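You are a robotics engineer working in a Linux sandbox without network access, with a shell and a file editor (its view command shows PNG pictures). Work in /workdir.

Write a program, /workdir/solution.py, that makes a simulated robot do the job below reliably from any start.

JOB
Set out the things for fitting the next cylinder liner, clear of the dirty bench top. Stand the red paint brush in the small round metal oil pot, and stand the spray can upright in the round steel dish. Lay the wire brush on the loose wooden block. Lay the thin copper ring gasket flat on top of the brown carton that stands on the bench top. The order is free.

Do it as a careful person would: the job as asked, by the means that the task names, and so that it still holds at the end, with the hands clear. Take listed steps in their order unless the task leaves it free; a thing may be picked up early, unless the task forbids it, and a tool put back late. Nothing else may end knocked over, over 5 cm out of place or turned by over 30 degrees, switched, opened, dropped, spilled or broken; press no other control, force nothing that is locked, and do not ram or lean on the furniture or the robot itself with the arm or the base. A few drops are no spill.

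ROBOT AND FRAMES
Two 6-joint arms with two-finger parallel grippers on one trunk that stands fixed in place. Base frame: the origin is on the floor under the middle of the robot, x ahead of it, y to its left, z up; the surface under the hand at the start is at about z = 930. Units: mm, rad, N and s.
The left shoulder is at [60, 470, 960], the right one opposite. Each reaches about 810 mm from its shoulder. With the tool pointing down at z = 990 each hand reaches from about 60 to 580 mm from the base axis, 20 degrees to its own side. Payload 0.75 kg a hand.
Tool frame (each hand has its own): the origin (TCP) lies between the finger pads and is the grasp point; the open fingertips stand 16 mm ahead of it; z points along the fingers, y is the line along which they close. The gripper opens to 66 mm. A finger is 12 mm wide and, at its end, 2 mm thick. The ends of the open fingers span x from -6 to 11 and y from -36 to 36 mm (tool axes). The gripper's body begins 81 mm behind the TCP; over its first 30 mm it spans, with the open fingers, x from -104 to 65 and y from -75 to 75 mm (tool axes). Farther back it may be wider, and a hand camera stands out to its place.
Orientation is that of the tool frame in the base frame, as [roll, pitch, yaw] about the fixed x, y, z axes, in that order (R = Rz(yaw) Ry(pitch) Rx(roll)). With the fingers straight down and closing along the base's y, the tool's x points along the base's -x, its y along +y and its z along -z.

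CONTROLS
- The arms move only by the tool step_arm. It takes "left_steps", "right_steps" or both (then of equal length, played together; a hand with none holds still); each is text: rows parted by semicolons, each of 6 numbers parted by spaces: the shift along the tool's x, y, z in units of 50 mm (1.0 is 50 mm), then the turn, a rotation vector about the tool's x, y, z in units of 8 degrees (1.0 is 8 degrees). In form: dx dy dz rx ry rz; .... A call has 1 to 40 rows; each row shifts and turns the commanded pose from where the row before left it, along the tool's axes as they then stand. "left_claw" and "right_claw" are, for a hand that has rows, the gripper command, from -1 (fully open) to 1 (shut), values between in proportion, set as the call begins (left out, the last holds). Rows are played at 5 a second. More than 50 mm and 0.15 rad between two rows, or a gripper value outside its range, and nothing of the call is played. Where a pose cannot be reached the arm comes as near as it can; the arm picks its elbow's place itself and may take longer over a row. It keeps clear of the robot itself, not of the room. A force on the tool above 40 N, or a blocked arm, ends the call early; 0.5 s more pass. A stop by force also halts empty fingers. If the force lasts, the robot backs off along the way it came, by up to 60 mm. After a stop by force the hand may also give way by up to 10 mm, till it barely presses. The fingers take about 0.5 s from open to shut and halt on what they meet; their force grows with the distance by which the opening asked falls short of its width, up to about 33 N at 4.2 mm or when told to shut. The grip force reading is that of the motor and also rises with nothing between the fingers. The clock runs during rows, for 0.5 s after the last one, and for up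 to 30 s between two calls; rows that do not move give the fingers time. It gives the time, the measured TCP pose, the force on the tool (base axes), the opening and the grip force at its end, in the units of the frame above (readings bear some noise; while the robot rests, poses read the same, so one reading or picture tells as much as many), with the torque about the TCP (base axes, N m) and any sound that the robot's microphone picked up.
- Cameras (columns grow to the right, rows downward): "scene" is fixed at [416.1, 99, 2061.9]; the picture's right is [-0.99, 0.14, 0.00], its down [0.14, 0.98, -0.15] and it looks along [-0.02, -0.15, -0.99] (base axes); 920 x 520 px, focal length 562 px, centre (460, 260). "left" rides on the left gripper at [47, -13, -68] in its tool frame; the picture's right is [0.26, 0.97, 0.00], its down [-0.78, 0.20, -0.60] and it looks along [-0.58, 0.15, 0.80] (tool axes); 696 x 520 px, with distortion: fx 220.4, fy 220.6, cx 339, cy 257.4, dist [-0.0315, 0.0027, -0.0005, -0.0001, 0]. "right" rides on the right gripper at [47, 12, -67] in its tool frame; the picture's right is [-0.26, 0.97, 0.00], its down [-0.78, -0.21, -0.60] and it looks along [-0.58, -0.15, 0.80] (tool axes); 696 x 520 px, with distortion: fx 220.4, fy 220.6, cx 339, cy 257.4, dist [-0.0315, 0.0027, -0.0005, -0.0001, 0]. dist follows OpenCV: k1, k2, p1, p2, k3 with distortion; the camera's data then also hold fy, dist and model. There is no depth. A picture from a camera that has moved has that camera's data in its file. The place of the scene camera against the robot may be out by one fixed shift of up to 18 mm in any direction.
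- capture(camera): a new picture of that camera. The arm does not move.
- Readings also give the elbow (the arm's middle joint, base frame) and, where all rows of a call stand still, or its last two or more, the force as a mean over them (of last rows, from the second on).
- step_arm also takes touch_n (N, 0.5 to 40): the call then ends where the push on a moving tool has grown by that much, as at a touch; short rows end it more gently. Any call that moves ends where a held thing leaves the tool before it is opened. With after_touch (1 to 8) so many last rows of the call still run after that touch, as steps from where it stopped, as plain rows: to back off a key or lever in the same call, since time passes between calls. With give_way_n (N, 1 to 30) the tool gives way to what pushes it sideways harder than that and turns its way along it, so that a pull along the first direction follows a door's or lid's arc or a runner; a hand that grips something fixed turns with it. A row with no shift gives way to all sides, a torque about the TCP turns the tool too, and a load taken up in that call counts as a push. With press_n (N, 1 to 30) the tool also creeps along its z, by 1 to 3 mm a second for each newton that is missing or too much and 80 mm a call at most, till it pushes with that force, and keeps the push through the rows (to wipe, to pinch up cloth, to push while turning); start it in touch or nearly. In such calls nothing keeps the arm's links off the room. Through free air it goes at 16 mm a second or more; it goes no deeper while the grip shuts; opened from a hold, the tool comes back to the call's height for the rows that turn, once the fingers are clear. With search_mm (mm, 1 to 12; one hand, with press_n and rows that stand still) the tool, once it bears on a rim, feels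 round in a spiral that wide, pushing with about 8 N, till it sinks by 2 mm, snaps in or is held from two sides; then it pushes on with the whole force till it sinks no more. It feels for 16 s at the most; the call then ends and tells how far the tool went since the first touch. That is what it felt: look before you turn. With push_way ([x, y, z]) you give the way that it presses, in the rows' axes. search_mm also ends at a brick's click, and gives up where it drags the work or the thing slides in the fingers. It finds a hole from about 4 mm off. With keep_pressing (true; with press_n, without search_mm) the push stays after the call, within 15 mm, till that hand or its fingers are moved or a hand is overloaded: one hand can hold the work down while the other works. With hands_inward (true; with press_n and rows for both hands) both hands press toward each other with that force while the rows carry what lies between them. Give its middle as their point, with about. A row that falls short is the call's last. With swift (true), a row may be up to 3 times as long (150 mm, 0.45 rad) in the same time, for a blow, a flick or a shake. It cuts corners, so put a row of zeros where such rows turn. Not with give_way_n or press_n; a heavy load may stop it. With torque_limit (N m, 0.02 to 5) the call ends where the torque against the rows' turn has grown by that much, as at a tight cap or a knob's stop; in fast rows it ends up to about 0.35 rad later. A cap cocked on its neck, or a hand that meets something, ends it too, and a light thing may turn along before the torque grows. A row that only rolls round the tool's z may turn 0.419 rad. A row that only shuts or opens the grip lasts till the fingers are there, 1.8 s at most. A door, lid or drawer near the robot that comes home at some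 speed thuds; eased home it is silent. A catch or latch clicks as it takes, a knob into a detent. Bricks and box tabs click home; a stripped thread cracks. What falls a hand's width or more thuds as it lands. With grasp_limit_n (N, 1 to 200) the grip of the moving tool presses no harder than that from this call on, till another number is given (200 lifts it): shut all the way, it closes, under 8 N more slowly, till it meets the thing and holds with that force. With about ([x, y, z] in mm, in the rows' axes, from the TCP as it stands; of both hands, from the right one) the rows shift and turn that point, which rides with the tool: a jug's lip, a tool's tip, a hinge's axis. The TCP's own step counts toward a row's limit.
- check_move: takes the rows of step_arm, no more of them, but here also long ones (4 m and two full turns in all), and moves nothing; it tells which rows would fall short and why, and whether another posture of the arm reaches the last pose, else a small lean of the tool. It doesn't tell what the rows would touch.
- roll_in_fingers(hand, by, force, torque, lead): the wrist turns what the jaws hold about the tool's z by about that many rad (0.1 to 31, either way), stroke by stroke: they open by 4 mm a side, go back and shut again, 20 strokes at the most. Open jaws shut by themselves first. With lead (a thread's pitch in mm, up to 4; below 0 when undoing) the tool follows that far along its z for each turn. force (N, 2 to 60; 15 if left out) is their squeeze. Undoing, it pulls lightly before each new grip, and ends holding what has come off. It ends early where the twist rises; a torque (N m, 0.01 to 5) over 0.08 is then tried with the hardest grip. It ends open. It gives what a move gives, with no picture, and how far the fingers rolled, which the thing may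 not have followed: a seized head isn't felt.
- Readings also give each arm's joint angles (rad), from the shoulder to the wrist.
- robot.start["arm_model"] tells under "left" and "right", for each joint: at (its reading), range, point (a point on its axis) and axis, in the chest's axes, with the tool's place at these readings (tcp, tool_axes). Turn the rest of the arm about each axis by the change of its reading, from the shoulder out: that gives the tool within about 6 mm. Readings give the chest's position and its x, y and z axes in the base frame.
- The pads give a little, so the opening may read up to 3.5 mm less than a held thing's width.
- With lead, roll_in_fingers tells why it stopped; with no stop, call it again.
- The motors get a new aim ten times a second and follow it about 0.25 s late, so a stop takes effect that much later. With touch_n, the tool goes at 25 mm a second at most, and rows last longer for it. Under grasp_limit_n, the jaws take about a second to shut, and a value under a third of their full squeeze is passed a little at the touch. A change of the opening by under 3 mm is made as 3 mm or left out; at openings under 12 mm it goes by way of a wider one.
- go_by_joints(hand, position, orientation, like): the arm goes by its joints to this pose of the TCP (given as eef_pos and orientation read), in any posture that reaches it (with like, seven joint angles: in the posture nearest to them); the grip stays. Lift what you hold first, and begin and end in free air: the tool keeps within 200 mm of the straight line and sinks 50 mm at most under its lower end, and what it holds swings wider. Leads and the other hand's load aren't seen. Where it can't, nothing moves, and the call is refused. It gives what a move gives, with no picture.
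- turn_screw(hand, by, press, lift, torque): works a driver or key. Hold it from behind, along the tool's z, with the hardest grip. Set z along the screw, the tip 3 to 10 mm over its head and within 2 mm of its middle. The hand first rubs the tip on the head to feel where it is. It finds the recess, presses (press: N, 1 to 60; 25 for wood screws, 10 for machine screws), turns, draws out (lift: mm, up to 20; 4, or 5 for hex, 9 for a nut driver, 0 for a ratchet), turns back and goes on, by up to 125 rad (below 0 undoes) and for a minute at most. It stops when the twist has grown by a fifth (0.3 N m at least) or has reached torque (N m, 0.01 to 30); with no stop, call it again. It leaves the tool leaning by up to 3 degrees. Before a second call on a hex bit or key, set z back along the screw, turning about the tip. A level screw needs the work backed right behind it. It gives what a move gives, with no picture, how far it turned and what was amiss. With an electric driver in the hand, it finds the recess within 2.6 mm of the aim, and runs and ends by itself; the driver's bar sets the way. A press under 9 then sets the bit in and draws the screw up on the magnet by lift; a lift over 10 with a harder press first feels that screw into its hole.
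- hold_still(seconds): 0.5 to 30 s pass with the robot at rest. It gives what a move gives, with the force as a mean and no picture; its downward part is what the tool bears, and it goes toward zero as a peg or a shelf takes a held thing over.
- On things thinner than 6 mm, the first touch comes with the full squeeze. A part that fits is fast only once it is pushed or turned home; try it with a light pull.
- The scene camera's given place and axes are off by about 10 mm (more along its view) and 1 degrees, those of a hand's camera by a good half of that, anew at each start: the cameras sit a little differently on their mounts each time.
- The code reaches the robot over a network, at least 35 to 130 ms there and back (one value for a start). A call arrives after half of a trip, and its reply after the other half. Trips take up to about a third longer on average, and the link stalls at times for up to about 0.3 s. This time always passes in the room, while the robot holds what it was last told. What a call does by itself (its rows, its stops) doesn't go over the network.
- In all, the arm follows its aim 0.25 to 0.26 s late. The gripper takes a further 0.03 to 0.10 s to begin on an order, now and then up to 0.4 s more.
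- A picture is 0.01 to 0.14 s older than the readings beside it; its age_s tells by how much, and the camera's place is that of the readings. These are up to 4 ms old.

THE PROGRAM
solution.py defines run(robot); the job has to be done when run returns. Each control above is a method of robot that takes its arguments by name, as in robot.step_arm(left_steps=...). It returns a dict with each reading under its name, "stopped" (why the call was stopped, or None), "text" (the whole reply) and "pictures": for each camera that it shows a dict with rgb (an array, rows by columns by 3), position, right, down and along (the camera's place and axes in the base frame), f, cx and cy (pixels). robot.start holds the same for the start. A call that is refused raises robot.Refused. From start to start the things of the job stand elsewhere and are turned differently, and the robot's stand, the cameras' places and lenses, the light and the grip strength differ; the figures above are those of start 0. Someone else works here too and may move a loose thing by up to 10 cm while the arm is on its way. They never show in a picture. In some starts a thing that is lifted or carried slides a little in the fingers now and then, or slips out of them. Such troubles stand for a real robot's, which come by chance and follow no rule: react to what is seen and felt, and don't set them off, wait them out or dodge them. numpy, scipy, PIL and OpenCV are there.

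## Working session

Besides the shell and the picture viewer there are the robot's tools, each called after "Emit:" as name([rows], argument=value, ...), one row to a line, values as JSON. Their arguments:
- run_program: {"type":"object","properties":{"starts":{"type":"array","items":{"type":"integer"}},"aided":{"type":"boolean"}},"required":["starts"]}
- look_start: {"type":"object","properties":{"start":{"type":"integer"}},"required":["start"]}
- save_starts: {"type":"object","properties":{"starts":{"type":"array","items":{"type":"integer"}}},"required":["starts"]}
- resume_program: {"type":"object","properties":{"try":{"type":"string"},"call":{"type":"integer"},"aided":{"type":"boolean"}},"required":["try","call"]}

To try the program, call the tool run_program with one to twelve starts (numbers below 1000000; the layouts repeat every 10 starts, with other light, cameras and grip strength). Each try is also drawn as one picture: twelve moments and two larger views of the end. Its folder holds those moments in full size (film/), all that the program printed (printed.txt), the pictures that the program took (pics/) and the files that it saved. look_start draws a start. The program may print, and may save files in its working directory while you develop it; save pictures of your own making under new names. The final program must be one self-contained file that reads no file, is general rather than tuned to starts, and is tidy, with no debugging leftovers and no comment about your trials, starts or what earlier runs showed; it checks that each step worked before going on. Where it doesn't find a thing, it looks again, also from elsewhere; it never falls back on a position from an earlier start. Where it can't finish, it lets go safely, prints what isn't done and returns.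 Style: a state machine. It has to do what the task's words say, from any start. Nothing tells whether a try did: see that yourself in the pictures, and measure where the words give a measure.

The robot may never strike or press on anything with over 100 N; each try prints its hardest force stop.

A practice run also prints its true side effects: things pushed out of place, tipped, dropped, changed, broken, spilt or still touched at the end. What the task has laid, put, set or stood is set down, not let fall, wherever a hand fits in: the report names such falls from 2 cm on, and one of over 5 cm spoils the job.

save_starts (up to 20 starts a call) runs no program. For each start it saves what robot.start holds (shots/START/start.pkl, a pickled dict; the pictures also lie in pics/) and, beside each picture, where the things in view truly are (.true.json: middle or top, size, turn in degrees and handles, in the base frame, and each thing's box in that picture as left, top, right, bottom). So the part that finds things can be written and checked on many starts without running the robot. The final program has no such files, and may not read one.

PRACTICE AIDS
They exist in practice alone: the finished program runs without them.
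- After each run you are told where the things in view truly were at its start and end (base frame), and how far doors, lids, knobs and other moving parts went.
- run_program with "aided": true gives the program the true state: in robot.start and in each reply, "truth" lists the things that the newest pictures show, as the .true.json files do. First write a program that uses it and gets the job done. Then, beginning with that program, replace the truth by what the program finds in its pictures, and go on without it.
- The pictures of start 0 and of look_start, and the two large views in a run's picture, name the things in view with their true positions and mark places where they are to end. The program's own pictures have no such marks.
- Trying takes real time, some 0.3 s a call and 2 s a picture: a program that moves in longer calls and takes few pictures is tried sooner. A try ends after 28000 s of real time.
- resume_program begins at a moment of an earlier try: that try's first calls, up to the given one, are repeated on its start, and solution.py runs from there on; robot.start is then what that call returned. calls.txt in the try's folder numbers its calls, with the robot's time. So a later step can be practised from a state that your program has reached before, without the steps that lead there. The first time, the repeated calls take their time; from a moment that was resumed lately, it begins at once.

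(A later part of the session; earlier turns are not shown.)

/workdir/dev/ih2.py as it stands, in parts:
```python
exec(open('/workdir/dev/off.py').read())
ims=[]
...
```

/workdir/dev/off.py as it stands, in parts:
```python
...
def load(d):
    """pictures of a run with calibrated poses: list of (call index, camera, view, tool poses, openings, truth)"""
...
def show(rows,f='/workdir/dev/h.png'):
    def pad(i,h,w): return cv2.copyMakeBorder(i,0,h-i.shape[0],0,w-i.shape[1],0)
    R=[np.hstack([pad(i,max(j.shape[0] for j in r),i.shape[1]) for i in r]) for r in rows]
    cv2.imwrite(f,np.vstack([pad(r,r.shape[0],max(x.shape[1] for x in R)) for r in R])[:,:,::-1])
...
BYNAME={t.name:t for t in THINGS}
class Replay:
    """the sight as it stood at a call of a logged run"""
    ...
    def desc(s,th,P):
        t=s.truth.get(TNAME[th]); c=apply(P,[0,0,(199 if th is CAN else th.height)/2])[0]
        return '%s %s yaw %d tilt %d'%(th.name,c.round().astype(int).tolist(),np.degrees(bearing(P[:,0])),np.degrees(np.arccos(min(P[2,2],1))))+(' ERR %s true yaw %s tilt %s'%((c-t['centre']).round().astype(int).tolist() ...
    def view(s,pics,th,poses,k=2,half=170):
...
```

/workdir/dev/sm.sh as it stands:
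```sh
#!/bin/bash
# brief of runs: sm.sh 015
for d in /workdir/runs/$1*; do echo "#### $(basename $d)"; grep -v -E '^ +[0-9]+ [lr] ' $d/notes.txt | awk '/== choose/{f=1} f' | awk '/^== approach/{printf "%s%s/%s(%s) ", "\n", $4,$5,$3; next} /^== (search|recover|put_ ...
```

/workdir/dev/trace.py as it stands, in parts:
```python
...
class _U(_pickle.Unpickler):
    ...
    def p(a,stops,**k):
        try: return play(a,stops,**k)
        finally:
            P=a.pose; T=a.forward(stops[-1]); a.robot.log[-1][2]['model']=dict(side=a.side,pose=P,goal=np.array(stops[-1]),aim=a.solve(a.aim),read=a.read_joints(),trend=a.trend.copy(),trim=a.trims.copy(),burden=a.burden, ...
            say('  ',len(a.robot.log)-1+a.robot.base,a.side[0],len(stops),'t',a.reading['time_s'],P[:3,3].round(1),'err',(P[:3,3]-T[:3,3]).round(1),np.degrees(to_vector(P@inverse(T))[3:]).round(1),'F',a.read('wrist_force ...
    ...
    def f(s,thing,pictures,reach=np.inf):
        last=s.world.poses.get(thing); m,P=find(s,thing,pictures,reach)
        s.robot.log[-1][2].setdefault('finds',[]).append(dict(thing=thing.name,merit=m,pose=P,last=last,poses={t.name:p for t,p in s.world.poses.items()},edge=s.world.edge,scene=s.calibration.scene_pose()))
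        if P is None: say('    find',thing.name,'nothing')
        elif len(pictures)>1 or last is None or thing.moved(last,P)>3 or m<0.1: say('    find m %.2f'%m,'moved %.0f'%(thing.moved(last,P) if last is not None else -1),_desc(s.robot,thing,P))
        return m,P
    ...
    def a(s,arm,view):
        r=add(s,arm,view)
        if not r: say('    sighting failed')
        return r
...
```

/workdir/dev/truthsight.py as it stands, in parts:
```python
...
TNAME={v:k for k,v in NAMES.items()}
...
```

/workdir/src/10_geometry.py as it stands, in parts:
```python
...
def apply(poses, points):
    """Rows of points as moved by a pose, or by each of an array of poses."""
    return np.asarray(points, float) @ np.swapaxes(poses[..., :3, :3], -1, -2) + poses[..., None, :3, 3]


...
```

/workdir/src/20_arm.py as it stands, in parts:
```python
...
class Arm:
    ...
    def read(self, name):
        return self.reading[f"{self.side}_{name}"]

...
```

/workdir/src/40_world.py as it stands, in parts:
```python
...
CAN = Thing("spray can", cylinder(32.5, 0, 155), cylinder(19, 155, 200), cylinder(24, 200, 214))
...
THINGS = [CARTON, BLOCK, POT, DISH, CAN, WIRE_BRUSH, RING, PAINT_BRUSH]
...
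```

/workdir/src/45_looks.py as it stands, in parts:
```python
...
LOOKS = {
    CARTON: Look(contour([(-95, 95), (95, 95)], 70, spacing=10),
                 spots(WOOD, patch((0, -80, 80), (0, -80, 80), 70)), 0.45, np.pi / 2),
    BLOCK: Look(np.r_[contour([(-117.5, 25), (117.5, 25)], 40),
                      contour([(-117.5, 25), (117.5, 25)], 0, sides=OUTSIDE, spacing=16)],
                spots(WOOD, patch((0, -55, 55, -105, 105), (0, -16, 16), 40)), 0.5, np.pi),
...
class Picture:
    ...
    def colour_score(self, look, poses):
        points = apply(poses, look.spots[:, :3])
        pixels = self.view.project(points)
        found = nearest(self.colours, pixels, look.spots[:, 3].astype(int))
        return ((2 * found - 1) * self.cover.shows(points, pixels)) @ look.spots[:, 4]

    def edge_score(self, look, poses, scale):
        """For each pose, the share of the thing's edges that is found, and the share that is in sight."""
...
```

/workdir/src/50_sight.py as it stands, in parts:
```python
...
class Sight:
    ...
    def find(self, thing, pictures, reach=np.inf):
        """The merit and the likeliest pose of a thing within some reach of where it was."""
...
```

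Emit:
run_program(starts=[3,6,7,8,9,10], aided=true)

```text
start 3: the program ran to its end; ended at 502 s after 236 calls; force stops 0; side effects: none; picture: runs/015_start3/film.png
truly, at the start (base frame, mm): paint brush middle [290.0, -91.0, 937.0], turned 107.0 degrees; oil pot middle [476.0, -23.0, 960.0], turned -61.0 degrees; spray can middle [351.0, -263.0, 1029.0], turned 143.0 degrees; steel parts dish middle [564.0, -197.0, 951.0], turned 2.0 degrees; wire brush middle [446.0, 498.0, 950.0], turned -34.0 degrees; wooden block middle [508.0, 351.0, 950.0], turned -7.0 degrees; copper gasket middle [309.0, 154.0, 931.0], turned 10.0 degrees; liner seals box middle [540.0, 150.0, 965.0], turned -90.0 degrees; spray button middle [351.0, -262.0, 1138.0], slid to -0.0 (shut 0.0, open 4.0); rubber mallet middle [300.0, -600.0, 959.0], turned -90.0 degrees; head nut middle [506.0, -464.0, 940.0], turned -39.0 degrees; head nut middle [500.0, -416.0, 940.0], turned -56.0 degrees; head nut middle [506.0, -368.0, 940.0], turned -73.0 degrees; exhaust valve middle [575.0, -420.0, 1024.0], turned -90.0 degrees; head nut middle [500.0, -320.0, 940.0], turned -90.0 degrees; inlet valve middle [575.0, -330.0, 1024.0], turned -90.0 degrees
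truly, at the end (base frame, mm): paint brush middle [470.0, -22.0, 995.0], turned -24.0 degrees; oil pot middle [480.0, -25.0, 960.0], turned -63.0 degrees; spray can middle [565.0, -193.0, 1043.0], turned 161.0 degrees; steel parts dish middle [564.0, -197.0, 951.0], turned 2.0 degrees; wire brush middle [491.0, 353.0, 990.0], turned -7.0 degrees; wooden block middle [508.0, 351.0, 950.0], turned -7.0 degrees; copper gasket middle [539.0, 152.0, 1001.0], turned 7.0 degrees; liner seals box middle [540.0, 150.0, 965.0], turned -90.0 degrees; vice jaw middle [205.0, -840.0, 1000.0], slid to 0.0 (shut 0.0, open 80.0); vice screw bar middle [130.0, -840.0, 976.0], turned to 0.0 degrees (shut 0.0, open 200.0); rubber mallet middle [300.0, -600.0, 959.0], turned -90.0 degrees
truly, parts that move: spray button slides from 0 (shut) to 4 (open) mm: -0 at the start, -0 to -0 on the way, -0 at the end; vice jaw slides from 0 (shut) to 80 (open) mm: 0 at the start, 0 to 0 on the way, 0 at the end; vice screw bar turns from 0 (shut) to 200 (open) degrees: 0 at the start, 0 to 0 on the way, 0 at the end; gauge plunger slides from 0 (shut) to 10 (open) mm: 2 at the start, 2 to 2 on the way, 2 at the end; spanner drawer slides from 0 (shut) to 340 (open) mm: 0 at the start, 0 to 0 on the way, 0 at the end; reel drum turns from 0 (shut) to 360 (open) degrees: -0 at the start, -0 to -0 on the way, -0 at the end

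start 6: the program ran to its end; ended at 927 s after 403 calls; force stops 0; side effects: none; picture: runs/015_start6/film.png
truly, at the start (base frame, mm): paint brush middle [398.0, -163.0, 937.0], turned 32.0 degrees; oil pot middle [578.0, -113.0, 960.0], turned 108.0 degrees; spray can middle [439.0, -387.0, 1029.0], turned 178.0 degrees; steel parts dish middle [652.0, -297.0, 951.0], turned 165.0 degrees; wire brush middle [579.0, 416.0, 950.0], turned -77.0 degrees; wooden block middle [584.0, 203.0, 950.0], turned 178.0 degrees; copper gasket middle [399.0, 12.0, 931.0], turned 0.0 degrees; liner seals box middle [640.0, 50.0, 965.0], turned -90.0 degrees; spray button middle [438.0, -387.0, 1138.0], slid to -0.0 (shut 0.0, open 4.0)
truly, at the end (base frame, mm): paint brush middle [481.0, -133.0, 968.0], turned 15.0 degrees; oil pot middle [587.0, -109.0, 960.0], turned 107.0 degrees; spray can middle [438.0, -382.0, 1030.0], turned 167.0 degrees; steel parts dish middle [652.0, -297.0, 951.0], turned 165.0 degrees; wire brush middle [561.0, 205.0, 990.0], turned -6.0 degrees; wooden block middle [584.0, 203.0, 950.0], turned 178.0 degrees; copper gasket middle [638.0, 51.0, 1001.0], turned -1.0 degrees; liner seals box middle [640.0, 50.0, 965.0], turned -90.0 degrees; vice screw bar middle [230.0, -940.0, 976.0], turned to 0.0 degrees (shut 0.0, open 200.0); vice jaw middle [304.0, -940.0, 1000.0], slid to 0.0 (shut 0.0, open 80.0); rubber mallet middle [400.0, -700.0, 959.0], turned -90.0 degrees; spray button middle [438.0, -382.0, 1138.0], slid to -0.0 (shut 0.0, open 4.0)
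truly, parts that move: spray button slides from 0 (shut) to 4 (open) mm: -0 at the start, -0 to -0 on the way, -0 at the end; vice jaw slides from 0 (shut) to 80 (open) mm: 0 at the start, 0 to 0 on the way, 0 at the end; vice screw bar turns from 0 (shut) to 200 (open) degrees: 0 at the start, 0 to 0 on the way, 0 at the end; spanner drawer slides from 0 (shut) to 340 (open) mm: 0 at the start, 0 to 0 on the way, 0 at the end; reel drum turns from 0 (shut) to 360 (open) degrees: -0 at the start, -0 to -0 on the way, -0 at the end; gauge plunger slides from 0 (shut) to 10 (open) mm: 2 at the start, 2 to 2 on the way, 2 at the end
Setback in CARRY: stopped in row 7 (right hand): the held thing left the tool; the commanded pose is now the measured one
Setback in CARRY: stopped in row 6 (left hand): the held thing left the tool; the commanded pose is now the measured one
Not done: the spray can is not in its place at the steel dish.
Not done: the paint brush is not in its place at the oil pot.

start 7: the program ran to its end; ended at 790 s after 368 calls; force stops 0; side effects: none; picture: runs/015_start7/film.png
truly, at the start (base frame, mm): paint brush middle [330.0, -282.0, 937.0], turned -99.0 degrees; oil pot middle [690.0, -158.0, 960.0], turned -8.0 degrees; spray can middle [409.0, -451.0, 1029.0], turned -5.0 degrees; steel parts dish middle [591.0, -353.0, 951.0], turned -97.0 degrees; wire brush middle [499.0, 268.0, 950.0], turned 14.0 degrees; wooden block middle [550.0, 120.0, 950.0], turned 0.0 degrees; copper gasket middle [380.0, 0.0, 931.0], turned -90.0 degrees; liner seals box middle [590.0, 0.0, 965.0], turned -90.0 degrees; spray button middle [410.0, -452.0, 1138.0], slid to -0.0 (shut 0.0, open 4.0); lamp switch middle [256.0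, 722.0, 801.0], turned to 12.0 degrees (shut -12.0, open 12.0); spanner drawer middle [421.0, -335.0, 800.0], slid to 0.0 (shut 0.0, open 340.0)
truly, at the end (base frame, mm): paint brush middle [328.0, -362.0, 937.0], turned -95.0 degrees; oil pot middle [690.0, -158.0, 960.0], turned -8.0 degrees; spray can middle [589.0, -346.0, 1043.0], turned 40.0 degrees; steel parts dish middle [591.0, -353.0, 951.0], turned -97.0 degrees; wire brush middle [534.0, 121.0, 990.0], turned -1.0 degrees; wooden block middle [550.0, 120.0, 950.0], turned 0.0 degrees; copper gasket middle [589.0, -10.0, 1001.0], turned -59.0 degrees; liner seals box middle [592.0, -1.0, 965.0], turned -90.0 degrees; rubber mallet middle [350.0, -750.0, 959.0], turned -90.0 degrees; vice jaw middle [254.0, -990.0, 1000.0], slid to 0.0 (shut 0.0, open 80.0); vice screw bar middle [180.0, -990.0, 976.0], turned to 0.0 degrees (shut 0.0, open 200.0)
truly, parts that move: spray button slides from 0 (shut) to 4 (open) mm: -0 at the start, -0 to -0 on the way, -0 at the end; lamp switch turns from -12 (shut) to 12 (open) degrees: 12 at the start, 12 to 12 on the way, 12 at the end; spanner drawer slides from 0 (shut) to 340 (open) mm: 0 at the start, 0 to 0 on the way, 0 at the end; vice jaw slides from 0 (shut) to 80 (open) mm: 0 at the start, 0 to 0 on the way, 0 at the end; vice screw bar turns from 0 (shut) to 200 (open) degrees: 0 at the start, 0 to 0 on the way, 0 at the end; gauge plunger slides from 0 (shut) to 10 (open) mm: 2 at the start, 2 to 2 on the way, 2 at the end; reel drum turns from 0 (shut) to 360 (open) degrees: -0 at the start, -0 to -0 on the way, -0 at the end
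Setback in CARRY: stopped in row 5 (right hand): the held thing left the tool; the commanded pose is now the measured one
Not done: the paint brush is not in its place at the oil pot.

start 8: the program ran to its end; ended at 445 s after 210 calls; force stops 0; side effects: none; picture: runs/015_start8/film.png
truly, at the start (base frame, mm): paint brush middle [406.0, -269.0, 937.0], turned -87.0 degrees; oil pot middle [578.0, -180.0, 960.0], turned 32.0 degrees; spray can middle [346.0, -494.0, 1029.0], turned -119.0 degrees; steel parts dish middle [587.0, -349.0, 951.0], turned -17.0 degrees; wire brush middle [518.0, 402.0, 950.0], turned -67.0 degrees; wooden block middle [561.0, 172.0, 950.0], turned 179.0 degrees; copper gasket middle [380.0, 0.0, 931.0], turned -90.0 degrees; liner seals box middle [590.0, 0.0, 965.0], turned -90.0 degrees; spray button middle [345.0, -494.0, 1138.0], slid to -0.0 (shut 0.0, open 4.0)
truly, at the end (base frame, mm): paint brush middle [612.0, -170.0, 1022.0], turned 15.0 degrees; oil pot middle [585.0, -177.0, 960.0], turned 33.0 degrees; spray can middle [587.0, -346.0, 1043.0], turned -96.0 degrees; steel parts dish middle [587.0, -349.0, 951.0], turned -17.0 degrees; wire brush middle [547.0, 177.0, 990.0], turned -2.0 degrees; wooden block middle [561.0, 172.0, 950.0], turned 179.0 degrees; copper gasket middle [586.0, -1.0, 1001.0], turned -86.0 degrees; liner seals box middle [590.0, 0.0, 965.0], turned -90.0 degrees; rubber mallet middle [350.0, -750.0, 959.0], turned -90.0 degrees; vice jaw middle [255.0, -990.0, 1000.0], slid to 0.0 (shut 0.0, open 80.0); vice screw bar middle [180.0, -990.0, 976.0], turned to 0.0 degrees (shut 0.0, open 200.0); lamp switch middle [256.0, 722.0, 801.0], turned to 12.0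 degrees (shut -12.0, open 12.0)
truly, parts that move: spray button slides from 0 (shut) to 4 (open) mm: -0 at the start, -0 to -0 on the way, -0 at the end; lamp switch turns from -12 (shut) to 12 (open) degrees: 12 at the start, 12 to 12 on the way, 12 at the end; vice jaw slides from 0 (shut) to 80 (open) mm: 0 at the start, 0 to 0 on the way, 0 at the end; vice screw bar turns from 0 (shut) to 200 (open) degrees: 0 at the start, 0 to 0 on the way, 0 at the end; gauge plunger slides from 0 (shut) to 10 (open) mm: 2 at the start, 2 to 2 on the way, 2 at the end; spanner drawer slides from 0 (shut) to 340 (open) mm: 0 at the start, 0 to 0 on the way, 0 at the end; reel drum turns from 0 (shut) to 360 (open) degrees: -0 at the start, -0 to -0 on the way, -0 at the end

start 9: the program ran to its end; ended at 481 s after 230 calls; force stops 0; side effects: none; picture: runs/015_start9/film.png
truly, at the start (base frame, mm): paint brush middle [305.0, -107.0, 937.0], turned -31.0 degrees; oil pot middle [473.0, -21.0, 960.0], turned 150.0 degrees; spray can middle [403.0, -355.0, 1029.0], turned -138.0 degrees; steel parts dish middle [502.0, -174.0, 951.0], turned 5.0 degrees; wire brush middle [461.0, 443.0, 950.0], turned -24.0 degrees; wooden block middle [542.0, 294.0, 950.0], turned -5.0 degrees; copper gasket middle [330.0, 150.0, 931.0], turned -90.0 degrees; liner seals box middle [540.0, 150.0, 965.0], turned -90.0 degrees; spray button middle [402.0, -355.0, 1138.0], slid to -0.0 (shut 0.0, open 4.0); head nut middle [500.0, -320.0, 940.0], turned -90.0 degrees; spanner drawer middle [372.0, -185.0, 800.0], slid to 0.0 (shut 0.0, open 340.0); head nut middle [506.0, -368.0, 940.0], turned -73.0 degrees; inlet valve middle [575.0, -330.0, 1024.0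], turned -90.0 degrees
truly, at the end (base frame, mm): paint brush middle [459.0, -34.0, 992.0], turned 32.0 degrees; oil pot middle [488.0, -15.0, 960.0], turned 155.0 degrees; spray can middle [514.0, -168.0, 1043.0], turned -83.0 degrees; steel parts dish middle [502.0, -174.0, 951.0], turned 5.0 degrees; wire brush middle [528.0, 297.0, 990.0], turned -5.0 degrees; wooden block middle [542.0, 294.0, 950.0], turned -5.0 degrees; copper gasket middle [536.0, 148.0, 1001.0], turned -91.0 degrees; liner seals box middle [540.0, 150.0, 965.0], turned -90.0 degrees; vice jaw middle [204.0, -840.0, 1000.0], slid to 0.0 (shut 0.0, open 80.0); vice screw bar middle [130.0, -840.0, 976.0], turned to 0.0 degrees (shut 0.0, open 200.0); rubber mallet middle [300.0, -600.0, 959.0], turned -90.0 degrees
truly, parts that move: spray button slides from 0 (shut) to 4 (open) mm: -0 at the start, -0 to -0 on the way, -0 at the end; spanner drawer slides from 0 (shut) to 340 (open) mm: 0 at the start, 0 to 0 on the way, 0 at the end; vice jaw slides from 0 (shut) to 80 (open) mm: 0 at the start, 0 to 0 on the way, 0 at the end; pump lever turns from 0 (shut) to 28 (open) degrees: -0 at the start, -0 to -0 on the way, -0 at the end; vice screw bar turns from 0 (shut) to 200 (open) degrees: 0 at the start, 0 to 0 on the way, 0 at the end; gauge plunger slides from 0 (shut) to 10 (open) mm: 2 at the start, 2 to 2 on the way, 2 at the end; reel drum turns from 0 (shut) to 360 (open) degrees: -0 at the start, -0 to -0 on the way, -0 at the end

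start 10: the program ran to its end; ended at 419 s after 215 calls; force stops 0; side effects: none; picture: runs/015_start10/film.png
truly, at the start (base frame, mm): paint brush middle [347.0, -174.0, 937.0], turned 7.0 degrees; oil pot middle [565.0, -173.0, 960.0], turned 83.0 degrees; spray can middle [415.0, -399.0, 1029.0], turned 47.0 degrees; steel parts dish middle [559.0, -346.0, 951.0], turned -3.0 degrees; wire brush middle [490.0, 290.0, 950.0], turned 0.0 degrees; wooden block middle [545.0, 171.0, 950.0], turned 161.0 degrees; copper gasket middle [380.0, 0.0, 931.0], turned -90.0 degrees; liner seals box middle [590.0, 0.0, 965.0], turned -90.0 degrees; spray button middle [416.0, -399.0, 1138.0], slid to -0.0 (shut 0.0, open 4.0)
truly, at the end (base frame, mm): paint brush middle [600.0, -182.0, 1022.0], turned 166.0 degrees; oil pot middle [568.0, -174.0, 960.0], turned 84.0 degrees; spray can middle [567.0, -336.0, 1043.0], turned 70.0 degrees; steel parts dish middle [559.0, -346.0, 951.0], turned -3.0 degrees; wire brush middle [530.0, 171.0, 990.0], turned -17.0 degrees; wooden block middle [545.0, 171.0, 950.0], turned 161.0 degrees; copper gasket middle [583.0, 2.0, 1001.0], turned -91.0 degrees; liner seals box middle [590.0, 0.0, 965.0], turned -90.0 degrees; rubber mallet middle [350.0, -750.0, 959.0], turned -90.0 degrees; vice jaw middle [254.0, -990.0, 1000.0], slid to 0.0 (shut 0.0, open 80.0); vice screw bar middle [180.0, -990.0, 976.0], turned to 0.0 degrees (shut 0.0, open 200.0)
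truly, parts that move: spray button slides from 0 (shut) to 4 (open) mm: -0 at the start, -0 to -0 on the way, -0 at the end; vice jaw slides from 0 (shut) to 80 (open) mm: 0 at the start, 0 to 0 on the way, 0 at the end; vice screw bar turns from 0 (shut) to 200 (open) degrees: 0 at the start, 0 to 0 on the way, 0 at the end; gauge plunger slides from 0 (shut) to 10 (open) mm: 2 at the start, 2 to 2 on the way, 2 at the end; spanner drawer slides from 0 (shut) to 340 (open) mm: 0 at the start, 0 to 0 on the way, 0 at the end; reel drum turns from 0 (shut) to 360 (open) degrees: -0 at the start, -0 to -0 on the way, -0 at the end
Setback in CARRY: stopped in row 6 (right hand): the held thing left the tool; the commanded pose is now the measured one
```

```bash
cd /workdir; dev/sm.sh 015 | cut -c1-260
```

```text
#### 015_start10

StandCan/right(45) 
      find m 0.08 moved 14 spray can [567, -332, 1044] yaw 29 tilt 0  ERR [0, 4, 0] true yaw 70.0 tilt 0 z [944.0, 1143.0]
LayWireBrush/left(76) 
DrawRingOut/left(103) 
LayRing/left(122) 
CentreRing/left(151) 
      find m 0.55 moved 15 copper ring [585, 4, 1001] yaw 0 tilt 0  ERR [2, 2, 0] true yaw -91.0 tilt 0 z [1000.0, 1002.0]
StandPaintBrush/right(170) {!! SETBACK carry stopped in row 6 (right hand): the held thing left the tool; the commande} [recover 184] 
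StandPaintBrush/right(189) 
      find m 0.22 moved 15 paint brush [599, -175, 1023] yaw 144 tilt 100  ERR [-1, 7, 1] true yaw 166.0 tilt 85 z [934.0, 1110.0]
cpu 75.814864479
#### 015_start3

StandCan/right(45) 
LayWireBrush/left(72) 
DrawRingOut/left(95) 
LayRing/left(109) 
CentreRing/left(134) 
StandPaintBrush/right(152) 
      find m 0.29 moved 65 paint brush [510, -13, 992] yaw -158 tilt 139  ERR [2, -3, -1] true yaw -159.0 tilt 40 z [930.0, 1055.0]
StraightenPaintBrush/right(180) 
      find m 0.21 moved 104 paint brush [431, -23, 936] yaw 0 tilt 0  ERR [-11, -4, -56] true yaw -7.0 tilt 140 z [931.0, 1054.0]
StandPaintBrush/right(206) 
      find m 0.58 moved 119 paint brush [449, -11, 993] yaw -20 tilt 138  ERR [1, -3, -1] true yaw -21.0 tilt 139 z [931.0, 1056.0]
StraightenPaintBrush/left(215) 
      find m 0.00 moved 156 oil pot [580, 95, 960] yaw 0 tilt 0  ERR [101, 119, 0] true yaw -63.0 tilt 0 z [930.0, 990.0][put_back 229] 
      find m 0.27 moved 50 paint brush [450, -6, 1011] yaw -38 tilt 97  ERR [-20, 16, 16] true yaw -24.0 tilt 179 z [987.0, 1004.0]
cpu 85.497351248
#### 015_start6

StandCan/right(45) {!! SETBACK carry stopped in row 7 (right hand): the held thing left the tool; the commande} [recover 59] 
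StandCan/right(65) 
      find m 0.06 moved 82 spray can [374, -423, 1030] yaw -9 tilt 0  ERR [-64, -41, 0] true yaw 167.0 tilt 0 z [930.0, 1129.0]
      find m 0.18 moved 79 spray can [445, -384, 1030] yaw 133 tilt 0  ERR [7, -2, 0] true yaw 167.0 tilt 0 z [930.0, 1129.0]
StandCan/right(82) 
      find m 0.03 moved 70 spray can [393, -430, 1030] yaw 87 tilt 0  ERR [-45, -48, 0] true yaw 167.0 tilt 0 z [930.0, 1129.0]
StandCan/right(93) 
      find m 0.05 moved 68 spray can [387, -419, 1030] yaw 108 tilt 0  ERR [-51, -37, 0] true yaw 167.0 tilt 0 z [930.0, 1129.0]
      find m 0.18 moved 67 spray can [445, -384, 1030] yaw 133 tilt 0  ERR [7, -2, 0] true yaw 167.0 tilt 0 z [930.0, 1129.0]
StandCan/right(107) 
      find m 0.07 moved 80 spray can [375, -421, 1030] yaw 96 tilt 0  ERR [-63, -39, 0] true yaw 167.0 tilt 0 z [930.0, 1129.0]
      find m 0.18 moved 79 spray can [445, -384, 1030] yaw 133 tilt 0  ERR [7, -2, 0] true yaw 167.0 tilt 0 z [930.0, 1129.0]
StandCan/right(122) 
      find m 0.07 moved 79 spray can [375, -421, 1030] yaw 95 tilt 0  ERR [-63, -39, 0] true yaw 167.0 tilt 0 z [930.0, 1129.0]
      find m 0.18 moved 80 spray can [444, -384, 1030] yaw 133 tilt 0  ERR [6, -2, 0] true yaw 167.0 tilt 0 z [930.0, 1129.0]
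LayWireBrush/left(137) {!! SETBACK carry stopped in row 6 (left hand): the held thing left the tool; the commanded} [recover 148] 
LayWireBrush/left(153) 
      find m 0.10 moved 21 wire brush [560, 208, 990] yaw -5 tilt 0  ERR [-1, 3, 0] true yaw -6.0 tilt 0 z [970.0, 1010.0]
DrawRingOut/left(178) 
      find m 0.44 moved 13 copper ring [377, 15, 937] yaw 0 tilt 4  ERR [5, 3, 6] true yaw -2.0 tilt 0 z [930.0, 932.0]
LayRing/left(194) 
CentreRing/left(224) 
      find m 0.44 moved 14 copper ring [644, 54, 1001] yaw 0 tilt 0  ERR [6, 3, 0] true yaw -1.0 tilt 0 z [1000.0, 1002.0]
StandPaintBrush/right(243) 
      find m -0.04 moved 5 oil pot [586, -114, 960] yaw 0 tilt 0  ERR [8, -1, 0] true yaw 108.0 tilt 0 z [930.0, 990.0]
      find m -0.03 moved 5 oil pot [586, -114, 960] yaw 0 tilt 0  ERR [8, -1, 0] true yaw 108.0 tilt 0 z [930.0, 990.0][put_back 264] 
StandPaintBrush/right(272) 
      find m -0.05 moved 5 oil pot [585, -114, 960] yaw 0 tilt 0  ERR [7, -1, 0] true yaw 108.0 tilt 0 z [930.0, 990.0]
      find m -0.05 moved 6 oil pot [584, -114, 960] yaw 0 tilt 0  ERR [6, -1, 0] true yaw 108.0 tilt 0 z [930.0, 990.0][put_back 292] 
StandPaintBrush/right(300) 
      find m -0.05 moved 7 oil pot [582, -115, 960] yaw 0 tilt 0  ERR [4, -2, 0] true yaw 108.0 tilt 0 z [930.0, 990.0]
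      find m -0.05 moved 7 oil pot [582, -114, 960] yaw 0 tilt 0  ERR [4, -1, 0] true yaw 108.0 tilt 0 z [930.0, 990.0][put_back 323] 
StandPaintBrush/right(331) 
      find m 0.00 moved 46 oil pot [597, -156, 960] yaw 0 tilt 0  ERR [12, -46, 0] true yaw 108.0 tilt 0 z [930.0, 990.0]
      find m 0.00 moved 46 oil pot [595, -156, 960] yaw 0 tilt 0  ERR [10, -46, 0] true yaw 108.0 tilt 0 z [930.0, 990.0][put_back 350] 
      find m 0.27 moved 21 paint brush [477, -136, 959] yaw 18 tilt 9  ERR [8, -1, -5] true yaw 22.0 tilt 23 z [925.0, 1004.0]
StandPaintBrush/right(358) 
StandPaintBrush/right(366) 
      find m -0.03 moved 3 oil pot [595, -109, 960] yaw 0 tilt 0  ERR [8, 0, 0] true yaw 107.0 tilt 0 z [930.0, 990.0]
      find m -0.02 moved 3 oil pot [596, -109, 960] yaw 0 tilt 0  ERR [9, 0, 0] true yaw 107.0 tilt 0 z [930.0, 990.0]
      find m -0.02 moved 4 oil pot [596, -111, 960] yaw 0 tilt 0  ERR [9, -2, 0] true yaw 107.0 tilt 0 z [930.0, 990.0]
      find m -0.02 moved 4 oil pot [596, -111, 960] yaw 0 tilt 0  ERR [9, -2, 0] true yaw 107.0 tilt 0 z [930.0, 990.0][put_back 395] 
      find m 0.27 moved 51 paint brush [482, -140, 936] yaw 5 tilt 0  ERR [1, -7, -32] true yaw 15.0 tilt 22 z [928.0, 1007.0]
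cpu 143.155113785
#### 015_start7

StandCan/right(45) 
      find m 0.20 moved 23 spray can [586, -337, 1044] yaw 0 tilt 0  ERR [-3, 9, 0] true yaw 40.0 tilt 0 z [944.0, 1143.0]
LayWireBrush/left(73) 
DrawRingOut/right(102) 
LayRing/right(118) 
CentreRing/right(146) 
      find m 0.45 moved 22 copper ring [576, -12, 1001] yaw 0 tilt 0  ERR [-3, 0, 0] true yaw -59.0 tilt 0 z [1000.0, 1002.0]
CentreRing/right(164) 
CentreRing/right(183) 
      find m 0.49 moved 15 copper ring [585, -10, 1003] yaw -1 tilt 0  ERR [-4, 0, 2] true yaw -59.0 tilt 0 z [1000.0, 1002.0]
StandPaintBrush/right(203) 
      find m 0.01 moved 142 oil pot [575, -69, 960] yaw 0 tilt 0  ERR [-115, 89, 0] true yaw -8.0 tilt 0 z [930.0, 990.0]
      find m 0.01 moved 129 oil pot [591, -69, 960] yaw 0 tilt 0  ERR [-99, 89, 0] true yaw -8.0 tilt 0 z [930.0, 990.0][put_back 225] 
StandPaintBrush/right(233) 
      find m 0.01 moved 132 oil pot [588, -69, 960] yaw 0 tilt 0  ERR [-102, 89, 0] true yaw -8.0 tilt 0 z [930.0, 990.0]
      find m 0.01 moved 131 oil pot [589, -69, 960] yaw 0 tilt 0  ERR [-101, 89, 0] true yaw -8.0 tilt 0 z [930.0, 990.0][put_back 255] 
StandPaintBrush/right(263) 
      find m 0.01 moved 132 oil pot [587, -69, 960] yaw 0 tilt 0  ERR [-103, 89, 0] true yaw -8.0 tilt 0 z [930.0, 990.0]
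      find m 0.01 moved 129 oil pot [591, -69, 960] yaw 0 tilt 0  ERR [-99, 89, 0] true yaw -8.0 tilt 0 z [930.0, 990.0][put_back 286] 
StandPaintBrush/right(294) 
      find m 0.01 moved 126 oil pot [601, -65, 960] yaw 0 tilt 0  ERR [-89, 93, 0] true yaw -8.0 tilt 0 z [930.0, 990.0]
      find m 0.01 moved 142 oil pot [575, -69, 960] yaw 0 tilt 0  ERR [-115, 89, 0] true yaw -8.0 tilt 0 z [930.0, 990.0][put_back 316] 
StandPaintBrush/right(323) 
      find m 0.01 moved 143 oil pot [574, -68, 960] yaw 0 tilt 0  ERR [-116, 90, 0] true yaw -8.0 tilt 0 z [930.0, 990.0]
      find m 0.01 moved 133 oil pot [587, -69, 960] yaw 0 tilt 0  ERR [-103, 89, 0] true yaw -8.0 tilt 0 z [930.0, 990.0][put_back 344] 
StandPaintBrush/right(351) {!! SETBACK carry stopped in row 5 (right hand): the held thing left the tool; the commande} [recover 363] 
cpu 113.63444570600001
#### 015_start8

StandCan/right(45) 
      find m 0.17 moved 15 spray can [583, -337, 1045] yaw 44 tilt 3  ERR [-4, 9, 2] true yaw -96.0 tilt 0 z [944.0, 1143.0]
LayWireBrush/left(78) 
      find m 0.13 moved 65 wire brush [541, 155, 992] yaw -8 tilt 77  ERR [-6, -22, 2] true yaw -2.0 tilt 0 z [970.0, 1010.0]
LayWireBrush/left(104) 
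      find m 0.19 moved 70 wire brush [539, 180, 990] yaw 0 tilt 0  ERR [-8, 3, 0] true yaw -2.0 tilt 0 z [970.0, 1010.0]
DrawRingOut/right(112) 
LayRing/left(131) 
CentreRing/left(162) 
      find m 0.46 moved 13 copper ring [584, 2, 1004] yaw -1 tilt 0  ERR [-2, 3, 3] true yaw -86.0 tilt 0 z [1000.0, 1002.0]
StandPaintBrush/right(179) 
      find m -0.01 moved 3 oil pot [580, -178, 960] yaw 0 tilt 0  ERR [2, 2, 0] true yaw 32.0 tilt 0 z [930.0, 990.0]
cpu 86.617994011
#### 015_start9

StandCan/right(46) 
      find m 0.17 moved 16 spray can [512, -171, 1044] yaw 57 tilt 0  ERR [-2, -3, 0] true yaw -83.0 tilt 0 z [944.0, 1143.0]
LayWireBrush/left(81) 
DrawRingOut/left(106) 
LayRing/left(123) 
CentreRing/left(150) 
      find m 0.53 moved 14 copper ring [537, 145, 1002] yaw 0 tilt 0  ERR [1, -3, 1] true yaw -91.0 tilt 0 z [1000.0, 1002.0]
StandPaintBrush/right(167) 
      find m 0.01 moved 172 oil pot [480, 150, 960] yaw 0 tilt 0  ERR [-8, 165, 0] true yaw 155.0 tilt 0 z [930.0, 990.0]
      find m 0.19 moved 124 paint brush [454, -40, 994] yaw 36 tilt 57  ERR [-5, -6, 2] true yaw 32.0 tilt 141 z [931.0, 1054.0][search 194] 
      find m 0.03 moved 17 oil pot [489, -15, 960] yaw 0 tilt 0  ERR [1, 0, 0] true yaw 155.0 tilt 0 z [930.0, 990.0]
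      find m 0.02 moved 17 oil pot [489, -15, 960] yaw 0 tilt 0  ERR [1, 0, 0] true yaw 155.0 tilt 0 z [930.0, 990.0]
      find m 0.02 moved 16 oil pot [488, -16, 960] yaw 0 tilt 0  ERR [0, -1, 0] true yaw 155.0 tilt 0 z [930.0, 990.0]
      find m 0.03 moved 17 oil pot [489, -15, 960] yaw 0 tilt 0  ERR [1, 0, 0] true yaw 155.0 tilt 0 z [930.0, 990.0]
StraightenPaintBrush/left(212) 
      find m 0.58 moved 15 paint brush [460, -37, 992] yaw 30 tilt 139  ERR [1, -3, 0] true yaw 32.0 tilt 141 z [931.0, 1054.0]
StraightenPaintBrush/right(220) 
cpu 82.009138832
```

```bash
cd /workdir && cat > dev/r1.py <<'EOF'
exec(open('/workdir/dev/off.py').read())
rows=[]
for spec in sys.argv[1:]:
    run,i,name=spec.split(':'); R=Replay(run); i=int(i); th=[t for t in THINGS if name in t.name][0]
    while not [f for f in R.L[i][2].get('finds',[]) if f['thing']==th.name]: i+=1
    pics=R.pics(i); f=[f for f in R.L[i][2]['finds'] if f['thing']==th.name][0]
    R.w.poses={BYNAME[k]:v for k,v in f['poses'].items()}
    bo=R.S.best_of
    def b(*a):
        r=bo(*a)
        if r[1] is not None: print('  %.2f'%r[0],len(a[2]),R.desc(th,r[1]))
        return r
    R.S.best_of=b; print(run,i)
    m,P=R.S.find(th,pics,170 if len(pics)>1 else np.inf); print('%.2f'%m,R.desc(th,P)); poses=[P,f['last']]
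    for n,Q in zip(('found','last'),poses): print(n,[(np.round(p.edge_score(LOOKS[th],Q[None],1),2).ravel().tolist(),p.colour_score(LOOKS[th],Q[None]).round(2).tolist()) for p in pics])
    rows.append(R.view(pics,th,poses,k=2,half=130))
rows=[[r[0]]+[cv2.resize(x,None,fx=0.5,fy=0.5,interpolation=cv2.INTER_AREA) for x in r[1:]] for r in rows]
if all(len(r)==1 for r in rows): rows=[sum(rows[a:a+3],[]) for a in range(0,len(rows),3)]
show(rows)
EOF
python3 dev/r1.py 015_start6:86:can 015_start6:256:pot 015_start7:217:pot
```

```text
015_start6 86
  0.32 1 spray can [445, -383, 1030] yaw 136 tilt 0 ERR [7, -1, 0] true yaw 167.0 tilt 0
  0.31 1800 spray can [444, -383, 1030] yaw 135 tilt 0 ERR [6, -1, 0] true yaw 167.0 tilt 0
0.32 spray can [445, -383, 1030] yaw 136 tilt 0 ERR [7, -1, 0] true yaw 167.0 tilt 0
found [([0.18, 0.53], [0.93]), ([0.1, 0.47], [1.4])]
last [([0.19, 0.53], [0.93]), ([0.07, 0.47], [1.3])]
015_start6 256
  0.14 1 oil pot [586, -109, 960] yaw 0 tilt 0 ERR [8, 4, 0] true yaw 108.0 tilt 0
  0.14 1418 oil pot [586, -109, 960] yaw 0 tilt 0 ERR [8, 4, 0] true yaw 108.0 tilt 0
0.14 oil pot [586, -109, 960] yaw 0 tilt 0 ERR [8, 4, 0] true yaw 108.0 tilt 0
found [([0.31, 0.77], [0.7]), ([0.02, 0.09], [0.0])]
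last [([0.31, 0.77], [0.7]), ([0.02, 0.08], [-0.1])]
015_start7 217
  0.11 1 oil pot [686, -157, 960] yaw 0 tilt 0 ERR [-4, 1, 0] true yaw -8.0 tilt 0
  0.11 1323 oil pot [686, -157, 960] yaw 0 tilt 0 ERR [-4, 1, 0] true yaw -8.0 tilt 0
0.11 oil pot [686, -157, 960] yaw 0 tilt 0 ERR [-4, 1, 0] true yaw -8.0 tilt 0
found [([0.33, 0.77], [0.41]), ([-0.0, 0.01], [0.0])]
last [([0.33, 0.77], [0.41]), ([-0.0, 0.01], [0.0])]
```

View /workdir/dev/h.png

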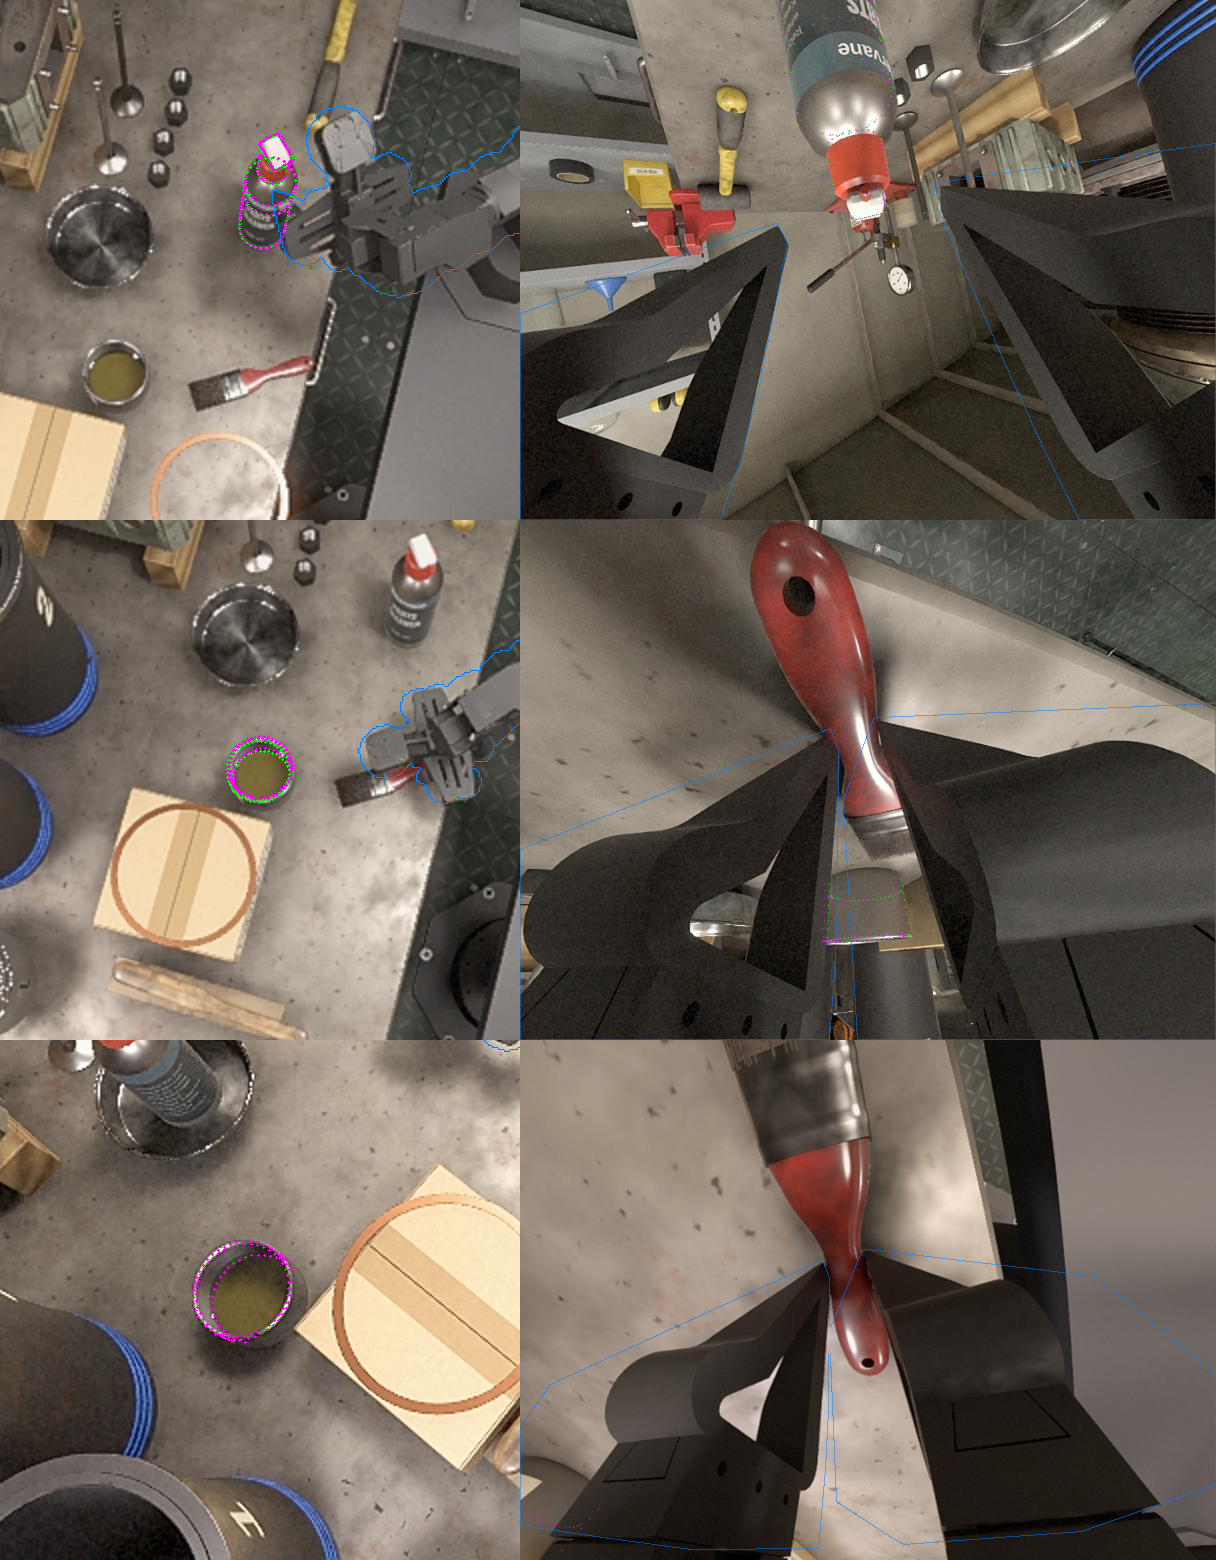

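```bash
cd /workdir && cat > dev/r2.py <<'EOF'
# list logged looks that went wrong
exec(open('/workdir/dev/off.py').read())
for d in sorted(sum([glob.glob('/workdir/runs/'+a+'*') for a in sys.argv[1:]],[])):
    L=pickle.load(open(d+'/log.pkl','rb')); T={}; out=[]
    for i,e in enumerate(L):
        for t in e[2].get('truth',[]) or []: T[t['name']]=t
        for f in e[2].get('finds',[]):
            if i<44 or f['pose'] is None: continue
            th=BYNAME[f['thing']]; t=T[TNAME[th]]; c=apply(f['pose'],[0,0,(199 if th is CAN else th.height)/2])[0]; err=np.linalg.norm(c-t['centre'])
            if (err>14 and f['merit']>0.03) or f['merit']<-0.02: out.append('%d:%s(%s m%.2f e%d)'%(i,th.name.split()[-1] if 'brush' not in th.name else th.name.split()[0],e[2]['mark'][0][:4],f['merit'],err))
    print(d.split('/')[-1],' '.join(out))
EOF
python3 dev/r2.py 014 015; awk '/== approach 82/,/== approach 93/' runs/015_start6/notes.txt | cut -c1-150
```

```text
014_start3 71:wire(appr m0.14 e38) 74:wire(appr m0.16 e33) 77:wire(appr m0.15 e32) 162:ring(sear m0.07 e1025) 188:ring(surv m0.13 e1011) 220:ring(surv m0.18 e1007) 260:ring(surv m0.19 e1006)
014_start4 
015_start10 
015_start3 206:paint(surv m0.21 e56) 236:paint(surv m0.27 e29)
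015_start6 75:can(gras m0.06 e75) 78:can(gras m0.05 e73) 100:can(gras m0.05 e63) 115:can(gras m0.07 e74) 118:can(gras m0.06 e74) 130:can(gras m0.07 e74) 133:can(gras m0.06 e75) 262:pot(carr m-0.04 e8) 264:pot(carr m-0.03 e8) 290:pot(carr m-0.05 e7) 292:pot(carr m-0.05 e5) 321:pot(carr m-0.05 e4) 323:pot(carr m-0.05 e4) 386:pot(carr m-0.03 e8) 388:pot(carr m-0.02 e8) 393:pot(carr m-0.02 e9) 403:paint(surv m0.27 e32)
015_start7 
015_start8 104:wire(surv m0.13 e23)
015_start9 
== approach 82 StandCan right
   84 r 30 t 198.9 [ 402.  -338.2 1169. ] err [0.2 0.3 1.7] [0.1 0.1 0.1] F [0.0, 2.2, 5.7] w 66.1 0.0  
    find m 0.32 moved 1 spray can [444, -383, 1030] yaw 134 tilt 0  ERR [6, -1, 0] true yaw 167.0 tilt 0 z [930.0, 1129.0]
== grasp 86 StandCan right
   87 r 10 t 202.3 [ 434.3 -369.6 1130.7] err [ 2.   1.5 -0.6] [ 0.1  0.3 -0.4] F [12.3, 11.5, 5.4] w 66.1 0.0  
   88 r 5 t 203.9 [ 432.8 -371.4 1131. ] err [ 0.5 -0.2 -0.3] [-0.1 -0.   0. ] F [12.9, 10.3, 6.5] w 66.1 0.0  
    find m 0.03 moved 70 spray can [393, -430, 1030] yaw 87 tilt 0  ERR [-45, -48, 0] true yaw 167.0 tilt 0 z [930.0, 1129.0]
   91 r 12 t 207.7 [ 388.8 -326.6 1181.1] err [0.8 0.2 0.1] [-0.2  0.1  0.3] F [-9.2, -11.3, -10.4] w 66.1 0.1  
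== survey 91 StandCan right
   92 r 31 t 214.5 [ 159.8 -688.6 1237.8] err [1.7 0.5 2.8] [ 0.1 -0.2 -0.2] F [3.4, -2.2, -0.5] w 66.1 0.1  
== choose 93 NoneType right
    plan cost 8.7 cpu 2.4
== approach 93 StandCan right
```

```bash
cd /workdir && python3 dev/r1.py 015_start6:75:can 015_start6:262:pot 015_start7:223:pot
```

```text
015_start6 75
  -0.14 1 spray can [445, -381, 1030] yaw 133 tilt 0 ERR [7, 1, 0] true yaw 167.0 tilt 0
  0.06 1800 spray can [374, -423, 1030] yaw -9 tilt 0 ERR [-64, -41, 0] true yaw 167.0 tilt 0
0.06 spray can [374, -423, 1030] yaw -9 tilt 0 ERR [-64, -41, 0] true yaw 167.0 tilt 0
found [([-0.0, 0.03], [0.1]), ([0.02, 0.28], [0.75])]
last [([0.12, 0.43], [-0.04]), ([0.06, 0.4], [0.02])]
015_start6 262
  -0.03 1 oil pot [586, -114, 960] yaw 0 tilt 0 ERR [8, -1, 0] true yaw 108.0 tilt 0
  0.01 1419 oil pot [568, -146, 960] yaw 0 tilt 0 ERR [-10, -33, 0] true yaw 108.0 tilt 0
-0.03 oil pot [586, -114, 960] yaw 0 tilt 0 ERR [8, -1, 0] true yaw 108.0 tilt 0
found [([0.14, 0.31], [-0.3]), ([0.0, 0.0], [0.0])]
last [([0.1, 0.31], [-0.37]), ([0.0, 0.0], [0.0])]
015_start7 223
  -0.08 1 oil pot [686, -157, 960] yaw 0 tilt 0 ERR [-4, 1, 0] true yaw -8.0 tilt 0
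  0.01 1323 oil pot [595, -68, 960] yaw 0 tilt 0 ERR [-95, 90, 0] true yaw -8.0 tilt 0
0.01 oil pot [595, -68, 960] yaw 0 tilt 0 ERR [-95, 90, 0] true yaw -8.0 tilt 0
found [([0.06, 0.14], [0.0]), ([0.0, 0.0], [0.0])]
last [([0.22, 0.65], [-0.41]), ([0.0, 0.0], [0.0])]
```

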